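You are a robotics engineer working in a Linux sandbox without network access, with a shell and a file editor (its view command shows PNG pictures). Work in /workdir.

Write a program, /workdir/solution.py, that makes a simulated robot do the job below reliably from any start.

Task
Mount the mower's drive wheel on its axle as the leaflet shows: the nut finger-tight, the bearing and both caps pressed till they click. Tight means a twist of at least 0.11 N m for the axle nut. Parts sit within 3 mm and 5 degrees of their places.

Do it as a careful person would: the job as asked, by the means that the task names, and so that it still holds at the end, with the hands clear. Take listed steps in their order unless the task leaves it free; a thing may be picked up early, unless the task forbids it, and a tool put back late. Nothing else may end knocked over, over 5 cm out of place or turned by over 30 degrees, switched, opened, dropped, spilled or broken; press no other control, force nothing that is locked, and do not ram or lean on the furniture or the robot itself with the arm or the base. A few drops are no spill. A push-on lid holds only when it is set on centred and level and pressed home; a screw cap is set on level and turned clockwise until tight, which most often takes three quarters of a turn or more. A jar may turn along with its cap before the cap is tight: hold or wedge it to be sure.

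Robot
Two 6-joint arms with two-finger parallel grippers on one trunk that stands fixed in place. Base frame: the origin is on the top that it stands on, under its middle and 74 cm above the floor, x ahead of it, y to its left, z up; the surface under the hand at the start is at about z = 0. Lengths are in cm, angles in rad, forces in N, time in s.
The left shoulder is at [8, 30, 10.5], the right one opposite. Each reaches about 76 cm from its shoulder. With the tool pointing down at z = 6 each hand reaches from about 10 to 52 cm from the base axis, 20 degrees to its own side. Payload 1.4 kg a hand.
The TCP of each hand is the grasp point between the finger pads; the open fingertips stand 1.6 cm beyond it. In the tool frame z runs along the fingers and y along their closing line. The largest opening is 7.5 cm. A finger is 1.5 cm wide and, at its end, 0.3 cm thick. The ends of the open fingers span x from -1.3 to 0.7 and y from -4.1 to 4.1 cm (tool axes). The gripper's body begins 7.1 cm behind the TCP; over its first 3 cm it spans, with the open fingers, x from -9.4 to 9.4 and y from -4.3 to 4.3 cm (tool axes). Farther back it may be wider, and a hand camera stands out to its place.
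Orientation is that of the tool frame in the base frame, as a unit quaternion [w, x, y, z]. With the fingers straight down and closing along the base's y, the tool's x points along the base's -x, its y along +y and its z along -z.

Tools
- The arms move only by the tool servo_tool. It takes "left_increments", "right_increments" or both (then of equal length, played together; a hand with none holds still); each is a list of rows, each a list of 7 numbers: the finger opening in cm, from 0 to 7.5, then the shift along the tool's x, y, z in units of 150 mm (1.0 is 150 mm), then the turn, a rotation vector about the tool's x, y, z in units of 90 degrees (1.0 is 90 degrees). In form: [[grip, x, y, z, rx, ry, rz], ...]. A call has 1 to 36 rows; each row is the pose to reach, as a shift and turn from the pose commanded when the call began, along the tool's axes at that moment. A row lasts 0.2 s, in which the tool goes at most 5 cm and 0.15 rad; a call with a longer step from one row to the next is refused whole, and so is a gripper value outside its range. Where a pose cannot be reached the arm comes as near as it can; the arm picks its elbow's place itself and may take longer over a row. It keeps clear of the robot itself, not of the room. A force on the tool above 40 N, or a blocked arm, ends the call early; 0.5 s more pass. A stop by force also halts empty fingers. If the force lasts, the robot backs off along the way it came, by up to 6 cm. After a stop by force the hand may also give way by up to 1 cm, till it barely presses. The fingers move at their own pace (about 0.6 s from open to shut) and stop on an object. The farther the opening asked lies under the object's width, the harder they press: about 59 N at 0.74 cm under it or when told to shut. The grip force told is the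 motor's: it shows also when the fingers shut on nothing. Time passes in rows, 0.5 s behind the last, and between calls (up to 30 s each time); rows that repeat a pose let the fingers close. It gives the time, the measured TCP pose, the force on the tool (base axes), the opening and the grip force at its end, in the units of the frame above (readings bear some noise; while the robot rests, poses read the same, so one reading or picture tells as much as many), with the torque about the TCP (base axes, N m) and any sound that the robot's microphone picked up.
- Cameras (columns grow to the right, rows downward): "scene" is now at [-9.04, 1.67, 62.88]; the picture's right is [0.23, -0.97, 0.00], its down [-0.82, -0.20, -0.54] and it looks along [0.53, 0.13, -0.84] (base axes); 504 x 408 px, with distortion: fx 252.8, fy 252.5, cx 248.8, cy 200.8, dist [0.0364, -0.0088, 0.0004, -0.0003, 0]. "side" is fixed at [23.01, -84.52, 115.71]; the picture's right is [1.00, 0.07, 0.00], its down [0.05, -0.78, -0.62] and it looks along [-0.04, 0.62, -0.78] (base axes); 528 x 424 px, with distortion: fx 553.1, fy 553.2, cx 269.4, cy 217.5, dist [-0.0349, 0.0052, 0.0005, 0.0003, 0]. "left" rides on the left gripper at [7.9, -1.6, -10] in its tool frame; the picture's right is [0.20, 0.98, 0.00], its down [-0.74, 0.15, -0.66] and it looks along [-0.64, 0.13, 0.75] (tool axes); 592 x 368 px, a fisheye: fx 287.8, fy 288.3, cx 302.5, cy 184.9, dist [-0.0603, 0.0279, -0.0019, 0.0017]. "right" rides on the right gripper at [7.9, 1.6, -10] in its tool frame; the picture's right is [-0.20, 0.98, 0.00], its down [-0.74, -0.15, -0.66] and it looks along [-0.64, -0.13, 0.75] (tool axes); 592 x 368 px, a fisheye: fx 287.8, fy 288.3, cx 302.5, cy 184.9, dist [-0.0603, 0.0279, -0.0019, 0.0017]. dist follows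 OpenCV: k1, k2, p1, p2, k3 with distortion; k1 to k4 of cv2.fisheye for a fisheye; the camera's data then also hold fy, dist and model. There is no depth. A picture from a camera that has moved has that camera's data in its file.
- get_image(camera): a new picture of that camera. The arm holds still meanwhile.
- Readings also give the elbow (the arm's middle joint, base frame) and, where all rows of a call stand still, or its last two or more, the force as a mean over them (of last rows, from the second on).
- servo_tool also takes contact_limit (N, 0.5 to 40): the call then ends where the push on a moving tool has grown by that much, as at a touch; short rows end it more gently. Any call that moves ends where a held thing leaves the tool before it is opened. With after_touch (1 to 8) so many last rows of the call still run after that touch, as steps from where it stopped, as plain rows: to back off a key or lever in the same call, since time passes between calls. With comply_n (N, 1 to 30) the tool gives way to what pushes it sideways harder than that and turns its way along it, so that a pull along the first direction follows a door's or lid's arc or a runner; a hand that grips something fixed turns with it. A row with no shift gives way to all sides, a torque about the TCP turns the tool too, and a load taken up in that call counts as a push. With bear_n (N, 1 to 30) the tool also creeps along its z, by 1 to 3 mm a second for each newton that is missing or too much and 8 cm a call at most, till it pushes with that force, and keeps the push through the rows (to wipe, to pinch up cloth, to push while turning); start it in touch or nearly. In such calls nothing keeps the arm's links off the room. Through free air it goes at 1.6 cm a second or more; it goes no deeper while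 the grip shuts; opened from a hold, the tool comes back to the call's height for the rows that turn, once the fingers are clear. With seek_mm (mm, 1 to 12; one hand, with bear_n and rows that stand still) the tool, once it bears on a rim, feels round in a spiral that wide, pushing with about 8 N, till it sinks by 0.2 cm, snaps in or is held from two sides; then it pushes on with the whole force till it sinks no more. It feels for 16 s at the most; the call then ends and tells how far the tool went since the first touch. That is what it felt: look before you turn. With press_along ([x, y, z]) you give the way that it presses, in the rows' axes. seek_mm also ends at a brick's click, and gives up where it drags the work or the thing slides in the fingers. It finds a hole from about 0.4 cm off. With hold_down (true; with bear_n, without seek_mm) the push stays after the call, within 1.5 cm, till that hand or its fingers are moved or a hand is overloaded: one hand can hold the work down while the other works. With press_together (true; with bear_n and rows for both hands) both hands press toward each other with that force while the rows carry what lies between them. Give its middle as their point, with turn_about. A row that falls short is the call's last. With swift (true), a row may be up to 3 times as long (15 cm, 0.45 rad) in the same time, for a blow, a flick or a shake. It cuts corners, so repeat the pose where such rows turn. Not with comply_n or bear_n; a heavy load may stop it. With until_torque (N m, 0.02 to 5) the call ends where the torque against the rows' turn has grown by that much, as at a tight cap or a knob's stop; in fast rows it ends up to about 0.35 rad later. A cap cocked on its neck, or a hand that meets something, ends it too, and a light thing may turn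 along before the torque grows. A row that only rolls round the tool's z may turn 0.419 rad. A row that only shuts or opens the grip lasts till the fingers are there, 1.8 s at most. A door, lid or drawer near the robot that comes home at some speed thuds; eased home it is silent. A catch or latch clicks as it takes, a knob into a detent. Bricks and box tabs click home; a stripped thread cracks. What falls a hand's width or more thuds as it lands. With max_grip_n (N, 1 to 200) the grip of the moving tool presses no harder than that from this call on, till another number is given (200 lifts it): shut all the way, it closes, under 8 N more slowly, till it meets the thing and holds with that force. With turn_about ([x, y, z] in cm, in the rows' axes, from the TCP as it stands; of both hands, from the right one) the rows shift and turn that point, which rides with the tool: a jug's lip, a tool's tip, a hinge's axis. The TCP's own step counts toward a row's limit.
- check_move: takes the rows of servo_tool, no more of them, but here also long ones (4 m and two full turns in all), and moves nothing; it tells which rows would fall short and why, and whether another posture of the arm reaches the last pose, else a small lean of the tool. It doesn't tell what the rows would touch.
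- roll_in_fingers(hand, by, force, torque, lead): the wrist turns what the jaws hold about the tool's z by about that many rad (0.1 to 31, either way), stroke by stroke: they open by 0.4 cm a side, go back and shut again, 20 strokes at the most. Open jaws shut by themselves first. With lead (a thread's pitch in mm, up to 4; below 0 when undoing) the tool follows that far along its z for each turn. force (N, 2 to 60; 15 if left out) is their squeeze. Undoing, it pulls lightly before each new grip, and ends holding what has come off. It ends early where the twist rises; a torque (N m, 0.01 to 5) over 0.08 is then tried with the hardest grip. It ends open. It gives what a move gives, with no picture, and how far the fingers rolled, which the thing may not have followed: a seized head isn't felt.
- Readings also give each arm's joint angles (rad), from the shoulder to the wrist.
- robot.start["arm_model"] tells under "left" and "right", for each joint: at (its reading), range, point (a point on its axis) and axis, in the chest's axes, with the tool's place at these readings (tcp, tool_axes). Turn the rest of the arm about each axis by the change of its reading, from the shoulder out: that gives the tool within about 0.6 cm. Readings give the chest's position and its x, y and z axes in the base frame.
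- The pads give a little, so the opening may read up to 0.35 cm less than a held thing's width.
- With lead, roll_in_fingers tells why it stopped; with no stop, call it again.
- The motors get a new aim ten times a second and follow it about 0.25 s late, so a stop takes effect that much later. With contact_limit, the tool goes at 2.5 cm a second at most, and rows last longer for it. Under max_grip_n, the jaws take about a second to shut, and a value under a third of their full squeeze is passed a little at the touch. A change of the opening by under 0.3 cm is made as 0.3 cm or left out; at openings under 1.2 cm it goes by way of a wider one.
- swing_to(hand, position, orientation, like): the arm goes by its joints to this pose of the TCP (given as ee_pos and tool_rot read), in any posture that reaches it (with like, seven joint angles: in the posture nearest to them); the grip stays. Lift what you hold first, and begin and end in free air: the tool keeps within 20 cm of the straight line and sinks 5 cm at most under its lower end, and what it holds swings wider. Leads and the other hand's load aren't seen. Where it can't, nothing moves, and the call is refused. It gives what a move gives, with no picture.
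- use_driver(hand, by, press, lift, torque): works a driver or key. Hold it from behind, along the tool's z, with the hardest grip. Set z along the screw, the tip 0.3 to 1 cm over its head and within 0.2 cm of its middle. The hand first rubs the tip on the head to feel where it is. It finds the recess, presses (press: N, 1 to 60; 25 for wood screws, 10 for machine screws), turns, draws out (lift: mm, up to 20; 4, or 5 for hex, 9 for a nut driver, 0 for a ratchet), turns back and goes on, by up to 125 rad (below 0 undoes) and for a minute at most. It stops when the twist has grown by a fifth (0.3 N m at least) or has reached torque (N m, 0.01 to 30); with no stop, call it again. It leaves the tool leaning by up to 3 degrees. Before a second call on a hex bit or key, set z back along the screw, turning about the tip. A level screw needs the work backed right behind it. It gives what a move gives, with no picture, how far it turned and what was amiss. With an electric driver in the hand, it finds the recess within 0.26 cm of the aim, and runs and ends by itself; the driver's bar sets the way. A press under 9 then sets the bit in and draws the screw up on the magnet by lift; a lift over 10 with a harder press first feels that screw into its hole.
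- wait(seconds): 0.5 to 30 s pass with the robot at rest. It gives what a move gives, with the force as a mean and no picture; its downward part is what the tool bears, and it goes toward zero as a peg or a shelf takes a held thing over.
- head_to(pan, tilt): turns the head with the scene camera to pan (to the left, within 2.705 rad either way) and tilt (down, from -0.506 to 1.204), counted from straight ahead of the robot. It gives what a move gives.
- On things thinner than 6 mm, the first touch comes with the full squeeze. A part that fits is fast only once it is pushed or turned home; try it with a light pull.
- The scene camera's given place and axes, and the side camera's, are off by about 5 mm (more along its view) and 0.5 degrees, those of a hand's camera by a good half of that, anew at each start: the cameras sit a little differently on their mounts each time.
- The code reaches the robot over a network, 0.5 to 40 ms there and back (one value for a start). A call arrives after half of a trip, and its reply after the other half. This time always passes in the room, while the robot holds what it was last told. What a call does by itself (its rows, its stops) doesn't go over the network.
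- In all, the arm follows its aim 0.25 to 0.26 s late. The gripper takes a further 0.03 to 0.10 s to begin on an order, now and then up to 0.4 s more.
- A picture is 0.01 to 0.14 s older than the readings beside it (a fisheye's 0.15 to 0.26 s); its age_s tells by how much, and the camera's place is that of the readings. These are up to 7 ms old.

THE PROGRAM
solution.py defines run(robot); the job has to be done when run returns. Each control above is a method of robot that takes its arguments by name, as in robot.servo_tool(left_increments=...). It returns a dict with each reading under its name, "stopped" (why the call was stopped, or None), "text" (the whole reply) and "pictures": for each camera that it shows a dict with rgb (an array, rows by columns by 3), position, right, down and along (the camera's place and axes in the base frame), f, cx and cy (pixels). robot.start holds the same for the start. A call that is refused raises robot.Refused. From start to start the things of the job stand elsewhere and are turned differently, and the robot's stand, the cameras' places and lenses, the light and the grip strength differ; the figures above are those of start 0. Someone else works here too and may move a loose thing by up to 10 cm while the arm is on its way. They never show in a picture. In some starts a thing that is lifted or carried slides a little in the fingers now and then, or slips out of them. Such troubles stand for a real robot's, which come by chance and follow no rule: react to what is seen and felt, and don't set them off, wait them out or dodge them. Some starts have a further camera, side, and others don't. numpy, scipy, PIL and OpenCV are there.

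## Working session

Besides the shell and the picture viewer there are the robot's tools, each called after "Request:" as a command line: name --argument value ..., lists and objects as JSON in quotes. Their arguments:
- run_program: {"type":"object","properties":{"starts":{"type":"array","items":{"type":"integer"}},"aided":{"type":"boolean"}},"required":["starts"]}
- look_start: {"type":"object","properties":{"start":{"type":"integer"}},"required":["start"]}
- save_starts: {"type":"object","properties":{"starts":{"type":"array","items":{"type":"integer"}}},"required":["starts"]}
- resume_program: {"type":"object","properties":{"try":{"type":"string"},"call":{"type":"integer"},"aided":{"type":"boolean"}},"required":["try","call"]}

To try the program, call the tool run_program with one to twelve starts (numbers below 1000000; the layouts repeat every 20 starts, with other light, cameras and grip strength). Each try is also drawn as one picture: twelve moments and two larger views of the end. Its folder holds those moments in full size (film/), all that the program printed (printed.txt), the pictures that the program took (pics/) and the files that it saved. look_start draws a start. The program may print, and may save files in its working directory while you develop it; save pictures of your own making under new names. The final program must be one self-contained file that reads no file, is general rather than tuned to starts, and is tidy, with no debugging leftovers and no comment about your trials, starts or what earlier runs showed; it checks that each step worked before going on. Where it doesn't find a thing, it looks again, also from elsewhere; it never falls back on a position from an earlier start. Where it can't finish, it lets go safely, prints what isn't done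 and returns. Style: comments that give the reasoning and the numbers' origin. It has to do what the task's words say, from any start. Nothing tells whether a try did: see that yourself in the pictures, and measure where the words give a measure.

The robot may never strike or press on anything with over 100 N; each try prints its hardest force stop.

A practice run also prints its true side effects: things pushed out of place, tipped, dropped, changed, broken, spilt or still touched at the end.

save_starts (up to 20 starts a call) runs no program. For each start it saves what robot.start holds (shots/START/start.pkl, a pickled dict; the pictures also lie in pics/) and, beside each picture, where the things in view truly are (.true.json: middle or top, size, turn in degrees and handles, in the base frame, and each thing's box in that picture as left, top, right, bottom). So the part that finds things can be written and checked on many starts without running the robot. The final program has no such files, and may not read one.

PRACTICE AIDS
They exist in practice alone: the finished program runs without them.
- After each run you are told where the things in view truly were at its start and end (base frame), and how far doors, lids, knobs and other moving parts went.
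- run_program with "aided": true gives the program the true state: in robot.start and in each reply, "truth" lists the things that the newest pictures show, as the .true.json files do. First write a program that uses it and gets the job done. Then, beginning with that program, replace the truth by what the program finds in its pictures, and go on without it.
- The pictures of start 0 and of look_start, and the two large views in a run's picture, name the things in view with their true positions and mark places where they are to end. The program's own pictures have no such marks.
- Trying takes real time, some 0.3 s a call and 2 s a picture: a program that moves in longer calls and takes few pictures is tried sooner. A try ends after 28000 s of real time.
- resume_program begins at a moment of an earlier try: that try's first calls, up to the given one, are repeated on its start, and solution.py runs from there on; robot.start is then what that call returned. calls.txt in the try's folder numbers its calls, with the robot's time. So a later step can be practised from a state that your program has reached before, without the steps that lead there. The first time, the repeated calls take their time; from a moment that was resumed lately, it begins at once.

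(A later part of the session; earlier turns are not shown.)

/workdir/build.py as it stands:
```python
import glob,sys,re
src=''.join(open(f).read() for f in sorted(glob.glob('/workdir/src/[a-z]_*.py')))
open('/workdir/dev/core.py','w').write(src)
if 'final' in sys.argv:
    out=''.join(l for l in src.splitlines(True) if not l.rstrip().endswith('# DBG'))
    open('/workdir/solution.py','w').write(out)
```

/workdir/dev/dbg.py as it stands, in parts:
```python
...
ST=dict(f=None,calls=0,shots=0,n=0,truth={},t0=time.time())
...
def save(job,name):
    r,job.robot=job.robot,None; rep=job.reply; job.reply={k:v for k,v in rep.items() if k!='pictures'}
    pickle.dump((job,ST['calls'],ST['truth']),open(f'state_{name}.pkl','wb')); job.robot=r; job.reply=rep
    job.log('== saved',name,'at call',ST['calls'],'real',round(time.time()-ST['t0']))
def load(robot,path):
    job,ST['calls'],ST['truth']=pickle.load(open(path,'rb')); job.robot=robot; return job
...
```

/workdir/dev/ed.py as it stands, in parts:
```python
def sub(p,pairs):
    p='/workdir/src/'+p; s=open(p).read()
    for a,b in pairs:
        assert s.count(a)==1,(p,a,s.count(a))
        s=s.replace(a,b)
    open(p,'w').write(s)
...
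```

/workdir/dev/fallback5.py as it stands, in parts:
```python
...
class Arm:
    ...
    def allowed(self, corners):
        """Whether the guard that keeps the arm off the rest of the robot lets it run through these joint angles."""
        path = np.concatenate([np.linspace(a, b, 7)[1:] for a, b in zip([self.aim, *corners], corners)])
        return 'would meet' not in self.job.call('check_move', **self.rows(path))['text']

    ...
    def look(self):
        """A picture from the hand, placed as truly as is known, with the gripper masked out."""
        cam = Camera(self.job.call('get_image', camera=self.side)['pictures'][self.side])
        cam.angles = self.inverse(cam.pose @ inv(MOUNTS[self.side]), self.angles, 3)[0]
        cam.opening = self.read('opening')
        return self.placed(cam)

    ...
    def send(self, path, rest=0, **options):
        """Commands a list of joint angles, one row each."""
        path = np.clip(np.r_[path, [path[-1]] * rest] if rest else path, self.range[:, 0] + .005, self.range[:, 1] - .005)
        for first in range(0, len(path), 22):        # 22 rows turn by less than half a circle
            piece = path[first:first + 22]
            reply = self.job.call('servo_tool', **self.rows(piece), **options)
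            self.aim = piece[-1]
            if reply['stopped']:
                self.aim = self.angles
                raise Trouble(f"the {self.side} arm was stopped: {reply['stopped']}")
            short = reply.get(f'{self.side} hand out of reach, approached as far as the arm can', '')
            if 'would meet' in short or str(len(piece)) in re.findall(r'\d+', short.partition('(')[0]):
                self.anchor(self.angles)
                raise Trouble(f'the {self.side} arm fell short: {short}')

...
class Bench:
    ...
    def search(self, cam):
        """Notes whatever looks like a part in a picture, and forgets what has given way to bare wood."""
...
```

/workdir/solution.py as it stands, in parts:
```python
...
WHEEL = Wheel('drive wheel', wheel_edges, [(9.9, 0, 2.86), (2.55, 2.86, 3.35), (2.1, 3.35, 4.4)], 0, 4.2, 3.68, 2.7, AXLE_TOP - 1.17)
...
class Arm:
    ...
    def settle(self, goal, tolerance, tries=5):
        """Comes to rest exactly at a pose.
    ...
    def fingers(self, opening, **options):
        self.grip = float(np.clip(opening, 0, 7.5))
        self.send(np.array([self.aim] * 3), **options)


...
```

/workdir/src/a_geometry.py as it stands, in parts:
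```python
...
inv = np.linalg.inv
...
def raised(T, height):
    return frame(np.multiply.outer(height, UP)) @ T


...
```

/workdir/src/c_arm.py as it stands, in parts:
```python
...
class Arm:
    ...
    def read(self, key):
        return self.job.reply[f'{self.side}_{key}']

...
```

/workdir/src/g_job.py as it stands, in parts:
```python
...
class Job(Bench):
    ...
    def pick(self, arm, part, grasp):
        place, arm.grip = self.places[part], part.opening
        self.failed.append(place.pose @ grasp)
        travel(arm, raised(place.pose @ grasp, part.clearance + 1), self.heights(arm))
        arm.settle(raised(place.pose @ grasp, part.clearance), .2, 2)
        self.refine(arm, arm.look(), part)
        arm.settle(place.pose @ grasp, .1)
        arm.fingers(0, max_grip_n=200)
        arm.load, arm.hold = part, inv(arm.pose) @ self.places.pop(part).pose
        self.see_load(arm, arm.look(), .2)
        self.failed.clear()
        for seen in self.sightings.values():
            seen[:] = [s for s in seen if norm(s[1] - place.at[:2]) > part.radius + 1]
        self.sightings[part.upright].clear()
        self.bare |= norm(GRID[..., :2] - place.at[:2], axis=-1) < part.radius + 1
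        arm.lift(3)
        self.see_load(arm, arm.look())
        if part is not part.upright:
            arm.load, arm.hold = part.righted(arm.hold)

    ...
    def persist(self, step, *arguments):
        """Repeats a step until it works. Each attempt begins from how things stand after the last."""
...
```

```bash
cd /workdir && sed -n 335,452p runs/063_start3017/calls.txt | tr '\n' ';' | sed 's/servo_tool/s/g; s/get_image/IMG/g; s/check_move/chk/g'; python3 -c "
from PIL import Image,ImageDraw
ns=[338,345,352,358,362,367,373,377,384,390,394,398,404,408,415,420,425,429,434,439]
o=Image.new('RGB',(5*400,4*250))
for i,n in enumerate(ns):
    m=Image.open(f'runs/063_start3017/pics/{n:03d}_left.png').convert('RGB').rotate(180).resize((400,250)); ImageDraw.Draw(m).text((5,5),str(n),fill=(255,255,0)); o.paste(m,((i%5)*400,(i//5)*250))
o.save('/tmp/m.png')"
```

```text
335 439.1 s s;336 440.7 s s;337 441.6 s s;338 441.6 s IMG;339 443.4 s s;340 444.3 s s;341 445.7 s s;342 445.7 s IMG;343 446.6 s s;344 447.9 s s;345 450.7 s s;346 450.7 s chk;347 451.2 s chk;348 455.5 s s;349 455.5 s IMG;350 455.6 s chk;351 456.1 s chk;352 461.0 s s;353 462.1 s s;354 462.1 s IMG;355 462.2 s chk;356 462.8 s chk;357 466.3 s s;358 466.3 s IMG;359 481.8 s chk;360 482.4 s chk;361 484.8 s s;362 484.8 s IMG;363 485.9 s chk;364 486.5 s chk;365 487.6 s s;366 489.1 s s;367 489.1 s IMG;368 490.9 s s;369 491.9 s s;370 493.2 s s;371 493.2 s IMG;372 494.1 s s;373 495.5 s s;374 498.2 s s;375 498.2 s chk;376 498.7 s chk;377 501.3 s s;378 501.3 s IMG;379 501.3 s chk;380 501.9 s chk;381 506.8 s s;382 507.9 s s;383 507.9 s IMG;384 508.0 s chk;385 508.5 s chk;386 512.0 s s;387 512.0 s IMG;388 527.8 s chk;389 528.4 s chk;390 531.5 s s;391 531.5 s IMG;392 532.6 s chk;393 533.2 s chk;394 534.3 s s;395 535.9 s s;396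 535.9 s IMG;397 537.7 s s;398 538.6 s s;399 539.9 s s;400 540.0 s IMG;401 542.1 s s;402 542.1 s IMG;403 543.0 s chk;404 547.9 s s;405 548.6 s s;406 548.6 s IMG;407 549.6 s s;408 550.5 s s;409 551.5 s s;410 551.5 s IMG;411 552.5 s s;412 553.4 s s;413 554.3 s s;414 556.0 s s;415 557.0 s s;416 558.7 s s;417 560.6 s s;418 562.3 s s;419 563.7 s s;420 565.8 s s;421 565.8 s chk;422 566.4 s chk;423 567.5 s s;424 567.5 s IMG;425 567.6 s chk;426 568.2 s chk;427 573.1 s s;428 574.1 s s;429 574.1 s IMG;430 574.4 s chk;431 575.0 s chk;432 576.1 s s;433 577.6 s s;434 578.6 s s;435 578.6 s IMG;436 580.2 s s;437 581.5 s s;438 581.5 s IMG;439 583.7 s s;440 583.7 s IMG;441 584.4 s chk;442 589.4 s s;443 590.7 s s;444 590.7 s IMG;445 592.2 s s;446 593.2 s s;447 594.1 s s;448 594.1 s IMG;449 595.1 s s;450 596.0 s s;451 596.9 s s;452 598.7 s s;
```

View /tmp/m.png

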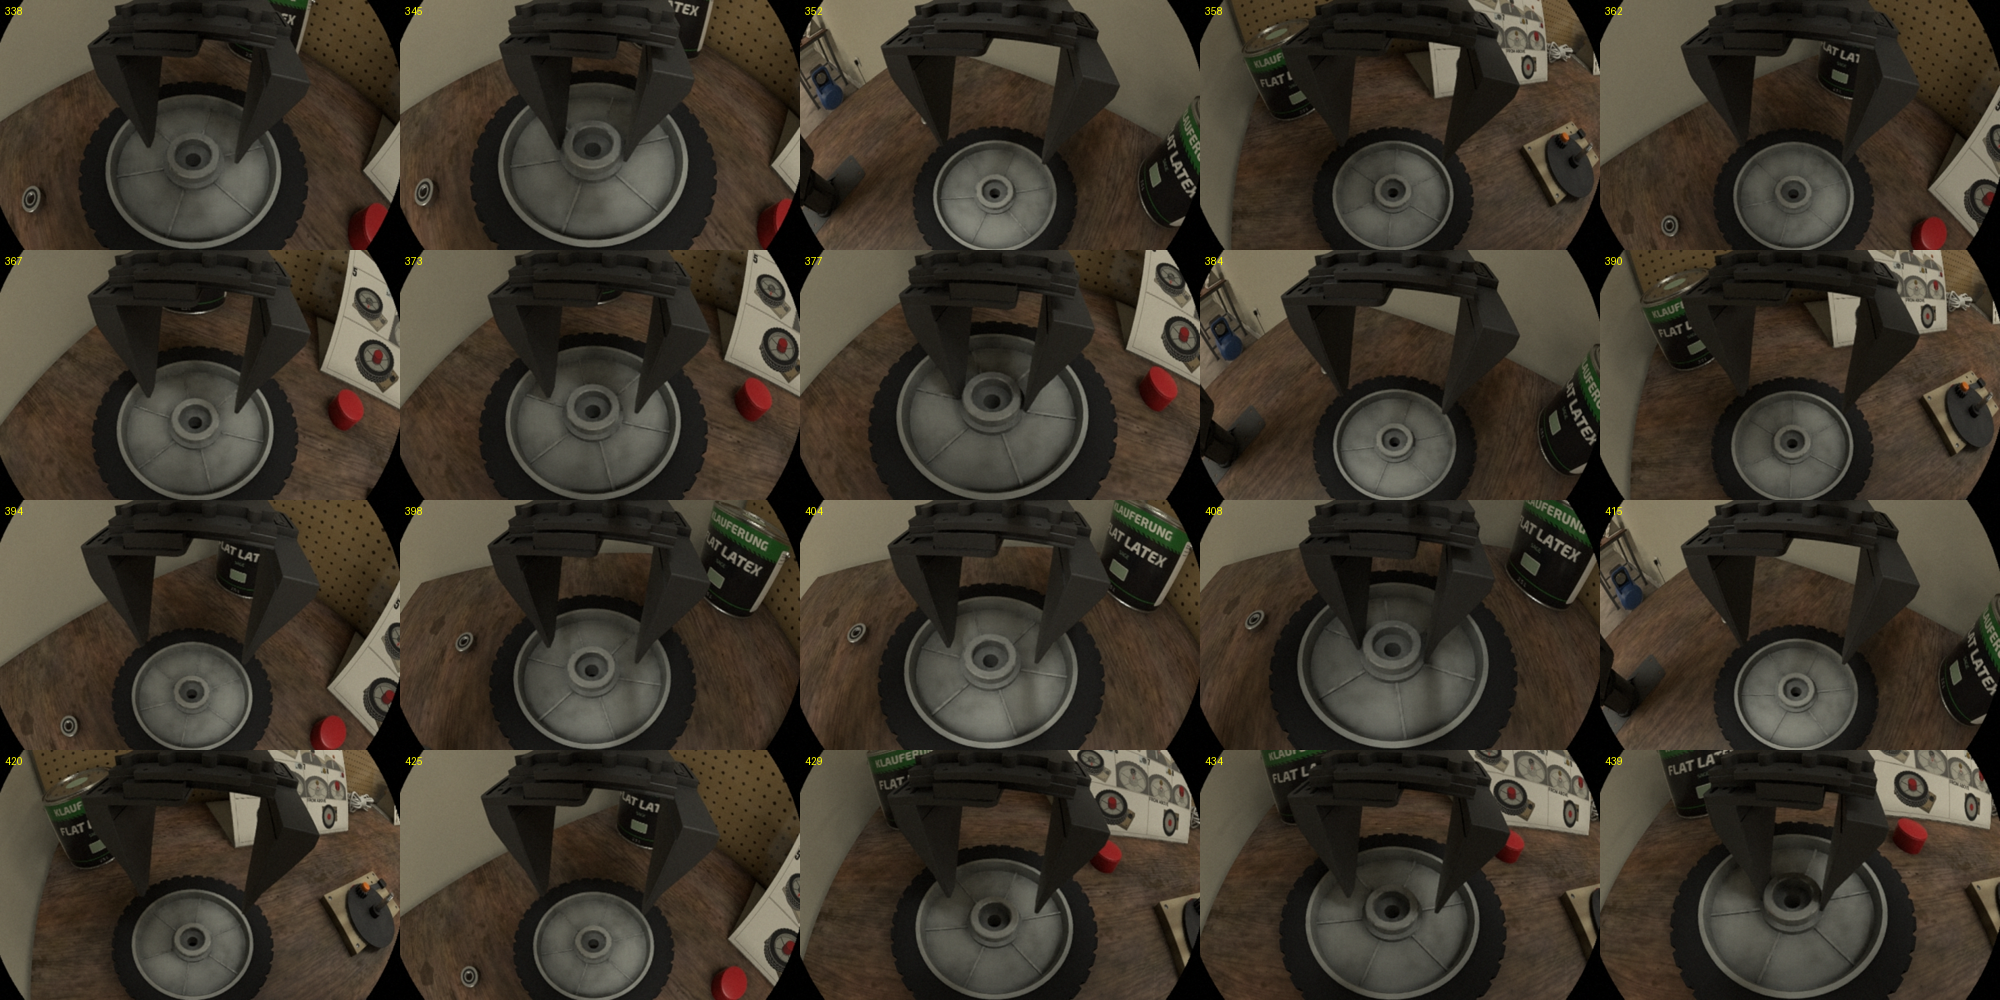

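```bash
cd /workdir && grep -l "wheel is not gripped" runs/*/printed.txt | while read f; do echo $f $(grep -c "wheel is not gripped" $f) $(grep "wheel is not gripped" $f | head -1); done; python3 - <<'E'
import glob,re,numpy as np
zs=[]
for f in sorted(glob.glob('/workdir/runs/0[4-6]*/log.txt')):
    L=open(f).read().split('\n')
    for i,l in enumerate(L):
        if 'held drive wheel' in l and 'load moved' in L[i-1] and 'max_grip_n' in L[i-2]:
            v=[float(x) for x in re.search(r'load moved \[(.*?)\]',L[i-1]).group(1).split()]
            op=float(L[i-1].split()[-1])
            st=[x for x in L[i-6:i] if 'settled' in x]
            sz=float(re.search(r'settled \d \[(.*?)\]',st[-1]).group(1).split()[2]) if st else np.nan
            zs.append((v[2],sz,op,f.split('/')[-2]))
a=np.array([z[:3] for z in zs]); print(len(a)); print('load z',np.percentile(a[:,0],[0,5,25,50,75,95,100])); print('settle z',np.nanpercentile(a[:,1],[0,5,25,50,75,95,100])); print('sum',np.nanpercentile(a[:,0]-a[:,1],[0,5,25,50,75,95,100]), np.nanpercentile(a[:,0]+a[:,1],[0,5,25,50,75,95,100]))
print(sorted(zs)[-6:]); print(sorted(zs)[:4])
E
grep -n -A22 "def settle" src/c_arm.py; grep -n -A14 "def fingers" src/c_arm.py; sed -n 62,106p src/b_things.py
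```

```text
runs/034_start11/printed.txt 1 Trouble: the drive wheel is not gripped: the opening is 4.72 cm
runs/034_start14/printed.txt 1 Trouble: the drive wheel is not gripped: the opening is 4.77 cm
runs/037_start8/printed.txt 8 Trouble: the fallen drive wheel is not gripped: the opening is 4.62 cm
runs/038_start3/printed.txt 1 Trouble: the drive wheel is not gripped: the opening is 4.69 cm
runs/038_start4/printed.txt 1 Trouble: the drive wheel is not gripped: the opening is 4.7 cm
runs/046_start1024/printed.txt 1 Trouble: the drive wheel is not gripped: the opening is 4.7 cm
runs/063_start3014/printed.txt 1 Trouble: the drive wheel is not gripped: the opening is 4.7 cm
runs/063_start3017/printed.txt 3 Trouble: the drive wheel is not gripped: the opening is 4.72 cm
98
load z [-0.33   -0.0515 -0.03   -0.02    0.      0.02    0.05  ]
settle z [-0.2    -0.1215 -0.06    0.01    0.05    0.1115  0.28  ]
sum [-0.61   -0.1515 -0.07   -0.02    0.0475  0.12    0.17  ] [-0.23   -0.15   -0.0775 -0.01    0.03    0.093   0.14  ]
[(0.02, -0.1, 4.06, '042_start12'), (0.02, 0.09, 4.07, '061_start2012'), (0.03, -0.07, 4.06, '045_start9'), (0.03, 0.05, 4.09, '040_start3'), (0.04, -0.09, 4.06, '041_start1009'), (0.05, 0.03, 4.12, '042_start14')]
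[(-0.33, 0.28, 4.02, '053_start1069'), (-0.09, -0.02, 4.14, '042_start48'), (-0.07, -0.03, 4.09, '042_start15'), (-0.07, 0.03, 4.11, '048_start1039')]
263:    def settle(self, goal, tolerance, tries=5):
264-        """Comes to rest exactly at a pose.
265-
266-        Friction leaves each joint up to 0.015 rad short, so the command is led on by what is
267-        still missing, until the tool is within `tolerance` sideways."""
268-        q = self.reach(goal)[0]
269-        self.line(goal, .7, rest=1)
270-        for _ in range(tries):
271-            miss = twist(inv(self.pose) @ goal)
272-            if norm((goal[:3, :3] @ miss[:3]) * [1, 1, .6]) < tolerance and norm(miss[3:]) < rad(1):
273-                break
274-            self.steer(q, .8)
275-            self.follow([q], rest=1)
276-        self.job.log('  settled', _, np.round(twist(inv(self.pose) @ goal) * [1, 1, 1, 57.3, 57.3, 57.3], 2), 'lag', np.round(self.lag * 1e3, 1))  # DBG
277-        if norm((self.pose - goal)[:3, 3]) > 4.5 * tolerance:
278-            raise Trouble(f'something keeps the {self.side} hand from {goal[:3, 3].round(1)}')
279-
280-    def steer(self, q, share):
281-        self.lag = self.lag + (share * (q - self.angles)).clip(-.025, .025)
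282-
283-    def bear(self, force):
284-        """Presses straight down on what the tool touches.
285-
306:    def fingers(self, opening, **options):
307-        self.grip = float(np.clip(opening, 0, 7.5))
308-        self.send(np.array([self.aim] * 3), **options)
    return np.concatenate([far(1.61, 1.14, eye, ANY, 18, 1.7), near(1.61, 1.08, eye, ANY, 12), arc(1.194, 1.2, DARK, 40),
                           arc(.86, 1.2, LIGHT, 30), arc(.64, 1.2, ANY, 16), near(1.39, 0, eye, ANY, 10, 1.)])


def nut_edges(eye):
    rows = [arc(.535, 1.2, ANY, 14), near(1.12, .15, eye, BRASS, 16, 1.7)]
    for a in np.arange(6) * np.pi / 3:
        out, side = np.array([np.cos(a), np.sin(a), 0]), np.array([-np.sin(a), np.cos(a), 0])
        middle = .848 * out + 1.15 * UP
        rows.append(edge(middle - .39 * side, middle + .39 * side, out, ANY, 3))
    return np.concatenate(rows)


def hub_cap_edges(eye):
    return np.concatenate([far(2.495, 2.66, eye, RED, 24), near(2.495, 0, eye, RED, 24, 1.4),
                           flanks(2.495, .4, 2.2, eye, RED, 8)])


class Part:
    def __init__(self, name, edges, shape, repeat, width, tips, seat, entry, x=0.):
        self.name, self.edges = name, edges
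        self.upright, self.tumbled, self.slant = self, False, np.eye(4)      # see Fallen
        self.shape = shape                   # stacked cylinders: (radius, from z, to z)
        self.repeat = repeat                 # turn after which it looks the same (0: round)
        self.width, self.tips = width, tips  # width where it is gripped, height of the fingertips there
        self.opening = min(7.5, width + 2.2)
        self.seat = seat                     # height of its underside when mounted
        self.place = frame((x, 0, seat))     # ... and its pose on the base
        self.entry = entry - seat            # how far over its seat it begins to slide on
        self.radius, self.height = max(s[0] for s in shape), max(s[2] for s in shape)
        self.clearance = self.height - tips + .7                             # how far up from the grip the fingertips clear it

    def bodies(self, T, margin=0.):
        return [put(T, np.r_[ring(r + margin, z0, 24), ring(r + margin, z1, 24)]) for r, z0, z1 in self.shape]


class Wheel(Part):
    def bodies(self, T, margin=0.):
        """Its face lies 1.5 cm under hub and rim. The rim comes in pieces, as bodies are convex."""
        inner, outer = ring(6.8, 4.4 + margin, 24), ring(9.9 + margin, 4.4 + margin, 24)
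        rim = [np.r_[inner[[i - 1, i]], outer[[i - 1, i]], outer[[i - 1, i]] * (1, 1, 0)] for i in range(24)]
        return super().bodies(T, margin) + [put(T, piece) for piece in rim]


SHIELD = Part('dust shield', shield_edges, [(7.2, 0, .2), (1.21, .2, 1.6)], 2 * np.pi, 2.42, .45, ARM_TOP, AXLE_TOP)
```

```bash
cd /workdir && python3 - <<'E'
import sys; sys.path.insert(0,'dev')
from ed import sub
sub('g_job.py',[("""        arm.settle(place.pose @ grasp, .1)
        arm.fingers(0, max_grip_n=200)
        arm.load, arm.hold = part, inv(arm.pose) @ self.places.pop(part).pose
""","""        pose = place.pose
        arm.settle(pose @ grasp, .1)
        arm.fingers(0, max_grip_n=200)
        if part.upright is WHEEL and arm.read('opening') > WHEEL.width + .15:
            pose = raised(pose, .4)      # the tips have caught the hub's wider step, which lies 0.33 cm under their aim
            arm.fingers(part.opening)
            arm.settle(pose @ grasp, .1)
            arm.fingers(0)
        del self.places[part]
        arm.load, arm.hold = part, inv(arm.pose) @ pose
""")])
E
python3 build.py; grep -n -A16 "^class Place" src/*.py | head -30; grep -n -A3 "^def raised" src/a_geometry.py; grep "saved before_drive_wheel" runs/061_start2024/log.txt runs/061_start2029/log.txt runs/061_start2012/log.txt
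cat > dev/drv_low.py <<'E'
import sys
sys.path.insert(0,'/workdir/dev')
from dbg import *
ST['limit']=1800
def run(robot):
    job=load(robot,'/workdir/runs/@/state_before_drive_wheel.pkl')
    pk=Job.pick
    Job.pick=lambda self,arm,part,grasp: pk(self,arm,part,raised(grasp,-.5) if part is WHEEL else grasp)
    job.persist(job.mount,WHEEL)
    job.persist(job.withdraw)
E
sed "s/@\/state/061_start2024\/state/" dev/drv_low.py > solution.py
```

```text
src/c_arm.py:20:class Place:
src/c_arm.py-21-    """Where a thing rests: x, y, yaw, and a z that takes up the arm's error there. `spread` is the trust in the first guess."""
src/c_arm.py-22-
src/c_arm.py-23-    def __init__(self, x, y, yaw=0., z=0., spread=(1., 1., .2, .15)):
src/c_arm.py-24-        self.guess, self.spread = np.array([x, y, yaw, z], float), np.array(spread)
src/c_arm.py-25-        self.at = self.guess.copy()
src/c_arm.py-26-
src/c_arm.py-27-    @property
src/c_arm.py-28-    def pose(self):
src/c_arm.py-29-        return flat(*self.at)
src/c_arm.py-30-
src/c_arm.py-31-
src/c_arm.py-32-class Arm:
src/c_arm.py-33-    """Moves by true poses: what the camera has seen corrects what the motors read."""
src/c_arm.py-34-
src/c_arm.py-35-    def __init__(self, job, side, start):
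src/c_arm.py-36-        self.job, self.side = job, side
64:def raised(T, height):
65-    return frame(np.multiply.outer(height, UP)) @ T
66-
67-
runs/061_start2024/log.txt:[188 247s] == saved before_drive_wheel at call 188 real 424
runs/061_start2029/log.txt:[196 241s] == saved before_drive_wheel at call 196 real 425
runs/061_start2012/log.txt:[247 312s] == saved before_drive_wheel at call 247 real 515
```

Request:
resume_program --try "061_start2024" --call 188

```text
start 2024: the program ran to its end; ended at 304 s after 48 calls; force stops 0; side effects: none; picture: runs/064_start2024/film.png
truly, at the start (base frame, cm): dust shield middle [43.7, -1.6, 0.8], turned 40.0 degrees; pinion gear middle [19.5, 14.0, 0.7], turned 169.0 degrees; drive wheel middle [31.8, 61.1, 2.2], turned -48.0 degrees; pinion cap middle [20.7, -13.1, 0.5], turned 139.0 degrees; wheel bearing middle [25.9, -2.0, 0.6], turned 148.0 degrees; axle nut middle [30.5, -17.5, 0.6], turned -115.0 degrees; hub cap middle [36.2, -24.4, 1.5], turned -92.0 degrees; carburetor middle [40.7, -39.5, 2.6], turned -102.0 degrees; insulator block middle [30.7, -39.3, 0.7], turned -82.0 degrees; carburetor gasket middle [37.0, -50.0, 1.5], turned -90.0 degrees; spacer plate middle [43.5, -50.0, 1.6], turned -90.0 degrees; gasket stand middle [37.0, -50.0, 0.7], turned -90.0 degrees; port gasket middle [30.5, -50.0, 1.5], turned -90.0 degrees; wheel leaflet middle [65.8, 26.6, 13.3], turned -89.0 degrees; hank of rope middle [69.0, -23.0, 4.4], turned -84.0 degrees
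truly, at the end (base frame, cm): dust shield middle [31.5, 26.0, 3.1], turned -90.0 degrees; pinion gear middle [36.5, 26.0, 3.3], turned -144.0 degrees; drive wheel middle [31.5, 26.0, 4.9], turned -108.0 degrees; pinion cap middle [36.5, 26.0, 4.5], turned -158.0 degrees; wheel bearing middle [25.9, -2.0, 0.6], turned 148.0 degrees; axle nut middle [30.5, -17.5, 0.6], turned -115.0 degrees; hub cap middle [36.2, -24.4, 1.5], turned -92.0 degrees; port gasket middle [30.5, -50.0, 1.5], turned -90.0 degrees; insulator block middle [30.7, -39.3, 0.7], turned -82.0 degrees; carburetor gasket middle [37.0, -50.0, 1.5], turned -90.0 degrees; gasket stand middle [37.0, -50.0, 0.7], turned -90.0 degrees; carburetor middle [40.7, -39.5, 2.6], turned -102.0 degrees; spacer plate middle [43.5, -50.0, 1.6], turned -90.0 degrees; air cleaner base middle [30.5, -87.0, 0.6], turned -86.0 degrees
```

```bash
cd /workdir && sed -n 1,32p runs/064_start2024/log.txt | grep -v calibrate | cut -c1-150; sed "s/@\/state/061_start2029\/state/" dev/drv_low.py > solution.py
```

```text
[189 247s] choose drive wheel 6 left True lean 8
[190 247s]   travel left 0 [[31.9, 25.7, 13.5], [31.6, 60.7, 9.0], [31.6, 60.7, 9.0]]
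[191 252s]   trails [ -1.  10. -10.  -3.  -4.  -2.] [-0.19 -0.24  0.12] None
[192 252s]   fit 1 pic 1 drive wheel: share 0.97 seen 0.92 [32.43 60.94 -0.04  0.13 -0.04 -0.  ]
[193 252s] choose drive wheel 6 left True lean 8
[194 252s]   travel left 0 [[32.3, 60.8, 7.2]]
[195 255s]   trails [ 5. 16. -1. -3. -4.  5.] [-0.25  0.13  0.57] None
[197 257s]   settled 1 [ 0.    0.01  0.    0.12  0.2  -0.33] lag [ 0.9 10.1  4.4 -4.8 -3.2  3.6]
[198 257s]   fit 2 pic 2 drive wheel: share 0.93 seen 0.89 [32.53 60.79 -0.04  0.06  0.07 -0.1 ]
[199 259s]   settled 0 [ 0.   -0.07 -0.02  0.09  0.33 -0.  ] lag [ 0.9 10.1  4.4 -4.8 -3.2  3.6]
[200 261s]    call servo_tool {'max_grip_n': 200} stopped: None {}
[204 265s]   settled 2 [-0.04  0.07 -0.   -0.06 -0.22 -0.04] lag [ -0.8   7.6 -11.6   8.8  -1.9   3. ]
[206 266s]   load moved [-0.03 -0.03 -0.4   0.09  0.06 -0.  ] opening 4.06
[206 266s]   fit 3 pic 3 held drive wheel: share 0.91 seen 0.82 [32.54 60.85 -0.03  0.09  0.01 -0.49]
[208 268s]   load moved [-0.    0.    0.   -0.01  0.01 -0.  ] opening 4.06
[208 268s]   fit 4 pic 4 held drive wheel: share 0.88 seen 0.82 [32.28 60.5   2.05 -0.86  0.77 -0.52]
[209 268s]   travel left 0 [[32.3, 60.7, 8.2], [31.7, 25.7, 19.0], [31.7, 25.7, 14.8]]
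[211 275s]   trails [  5. -28.  -7.   3.   1.   0.] [ 0.07  0.1  -0.78] drive wheel
[212 276s]    call swing_to {'hand': 'left', 'position': [31.418414832822307, 25.539904488187748, 15.10922985265842], 'like': [0.164, -0.058, 0.0, 1.7
[213 276s]   load moved [-0.    0.    0.   -0.01  0.05 -0.  ] opening 4.06
[213 276s]   fit 5 pic 5 held drive wheel: share 0.89 seen 0.82 [ 31.81  25.72   8.85  -0.6    1.62 -60.66]
[213 276s]   seat moved [-0.  0.  0.  0.  0. -0.] 0
[213 276s]   fit 6 pic 5 seat: share 0.00 seen 0.00 [31.86 25.73  0.    0.    0.   -0.55]
[214 277s]   lower 6.35 at [-0.07 -0.08  5.7  -1.34  1.12  0.17] F [3.3, -0.5, -2.6]
[215 278s]   lower 5.90 at [-0.13 -0.03  5.61 -0.67  0.48  0.16] F [5.2, -0.5, -0.6]
[216 279s]   lower 5.55 at [-0.08 -0.06  5.46  0.09 -0.03 -0.08] F [1.3, 0.1, -4.7]
[217 279s]   load moved [-0.   -0.    0.   -0.01  0.02 -0.  ] opening 4.06
[217 279s]   fit 7 pic 6 held drive wheel: share 0.93 seen 0.82 [ 31.83  25.74   8.22   0.04  -0.12 -60.86]
[217 279s]   seat moved [-0.  0.  0.  0.  0. -0.] 0
[217 279s]   fit 8 pic 6 seat: share 0.00 seen 0.00 [31.86 25.73  0.    0.    0.   -0.55]
```

Request:
resume_program --try "061_start2029" --call 196

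```text
start 2029: the program ran to its end; ended at 331 s after 79 calls; force stops 0; side effects: none; picture: runs/065_start2029/film.png
truly, at the start (base frame, cm): dust shield middle [26.6, -16.3, 0.8], turned -78.0 degrees; pinion gear middle [40.4, 19.8, 0.7], turned 141.0 degrees; drive wheel middle [60.5, 22.1, 2.2], turned 26.0 degrees; pinion cap middle [23.4, 14.4, 0.5], turned -80.0 degrees; wheel bearing middle [11.0, -19.6, 0.6], turned 51.0 degrees; axle nut middle [17.5, -35.0, 0.6], turned -149.0 degrees; hub cap middle [12.3, 16.8, 1.5], turned -40.0 degrees; hank of rope middle [25.5, -50.9, 4.4], turned -129.0 degrees; wheel leaflet middle [62.5, -10.5, 13.3], turned -136.0 degrees; carburetor middle [-6.2, -42.6, 2.6], turned -147.0 degrees
truly, at the end (base frame, cm): dust shield middle [33.7, 10.3, 3.1], turned -135.0 degrees; pinion gear middle [37.1, 6.7, 3.3], turned 53.0 degrees; drive wheel middle [33.6, 10.3, 4.9], turned 11.0 degrees; pinion cap middle [37.1, 6.7, 4.5], turned -84.0 degrees; wheel bearing middle [11.0, -19.6, 0.6], turned 51.0 degrees; axle nut middle [17.5, -35.0, 0.6], turned -149.0 degrees; hub cap middle [12.3, 16.8, 1.5], turned -40.0 degrees; hank of rope middle [25.5, -50.9, 4.4], turned -129.0 degrees; carburetor middle [-6.2, -42.6, 2.6], turned -147.0 degrees; spacer plate middle [-11.6, -52.0, 1.6], turned -135.0 degrees; insulator block middle [-13.2, -35.4, 0.7], turned -127.0 degrees; carburetor gasket middle [-16.2, -47.4, 1.5], turned -135.0 degrees; gasket stand middle [-16.3, -47.4, 0.7], turned -135.0 degrees
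```

```bash
cd /workdir && grep -E "choose|settled|load moved|TROUBLE" runs/065_start2029/log.txt | cut -c1-130 | head -24; python3 build.py final; grep -c DBG solution.py; python3 -c "import ast;ast.parse(open('/workdir/solution.py').read());print('parses')"; diff dev/fallback5.py solution.py; cp solution.py dev/fallback6.py; md5sum solution.py
```

```text
[197 241s] choose drive wheel 19 left False lean 24
[202 246s] choose drive wheel 19 left False lean 32
[207 255s]   settled 1 [-0.14  0.1  -0.15 -0.05 -0.34 -0.01] lag [ -1.3 -12.9  -0.5  -2.4   6.6   0.1]
[214 261s]   settled 4 [ 0.16  0.01  0.17 -0.1   0.26  0.02] lag [-0.4 -3.3  8.6 -2.  -5.1 -2.2]
[216 263s]   load moved [-0.05  0.   -0.28 -0.23  0.02  0.  ] opening 4.09
[218 265s]   load moved [ 0.1  -0.05  0.08 -0.29 -1.06 -0.  ] opening 4.09
[223 271s]   load moved [ 0.07  0.01  0.   -0.11 -0.76  0.  ] opening 4.09
[229 279s] choose drive wheel 6 left True lean 8
[233 282s] choose drive wheel 6 left True lean 8
[237 288s]   settled 1 [ 0.02 -0.12  0.03  0.19 -0.11  0.02] lag [ 1.2  5.5  4.4 -1.4 -2.8  2.6]
[240 290s]   settled 1 [-0.   -0.06 -0.05  0.03 -0.24 -0.01] lag [ 3.7  7.2  7.3 -7.8 -3.3  1.9]
[244 295s]   settled 1 [-0.03  0.02 -0.09 -0.18 -0.37  0.13] lag [ 4.8  1.9 -6.5  5.9 -1.1  1.3]
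[246 296s]   load moved [ 0.02 -0.01 -0.43  0.14 -0.37 -0.  ] opening 4.14
[248 298s]   load moved [-0.01  0.   -0.    0.02  0.08 -0.  ] opening 4.14
[252 304s]   load moved [ 0.    0.    0.    0.01 -0.03 -0.  ] opening 4.14
[256 308s]   load moved [ 0.   -0.    0.    0.   -0.01 -0.  ] opening 4.14
0
parses
1613c1613,1614
<         arm.settle(place.pose @ grasp, .1)
---
>         pose = place.pose
>         arm.settle(pose @ grasp, .1)
1615c1616,1622
<         arm.load, arm.hold = part, inv(arm.pose) @ self.places.pop(part).pose
---
>         if part.upright is WHEEL and arm.read('opening') > WHEEL.width + .15:
>             pose = raised(pose, .4)      # the tips have caught the hub's wider step, which lies 0.33 cm under their aim
>             arm.fingers(part.opening)
>             arm.settle(pose @ grasp, .1)
>             arm.fingers(0)
>         del self.places[part]
>         arm.load, arm.hold = part, inv(arm.pose) @ pose
8ccd25f2047f8dadfe7c8677fddf8e53  solution.py
```

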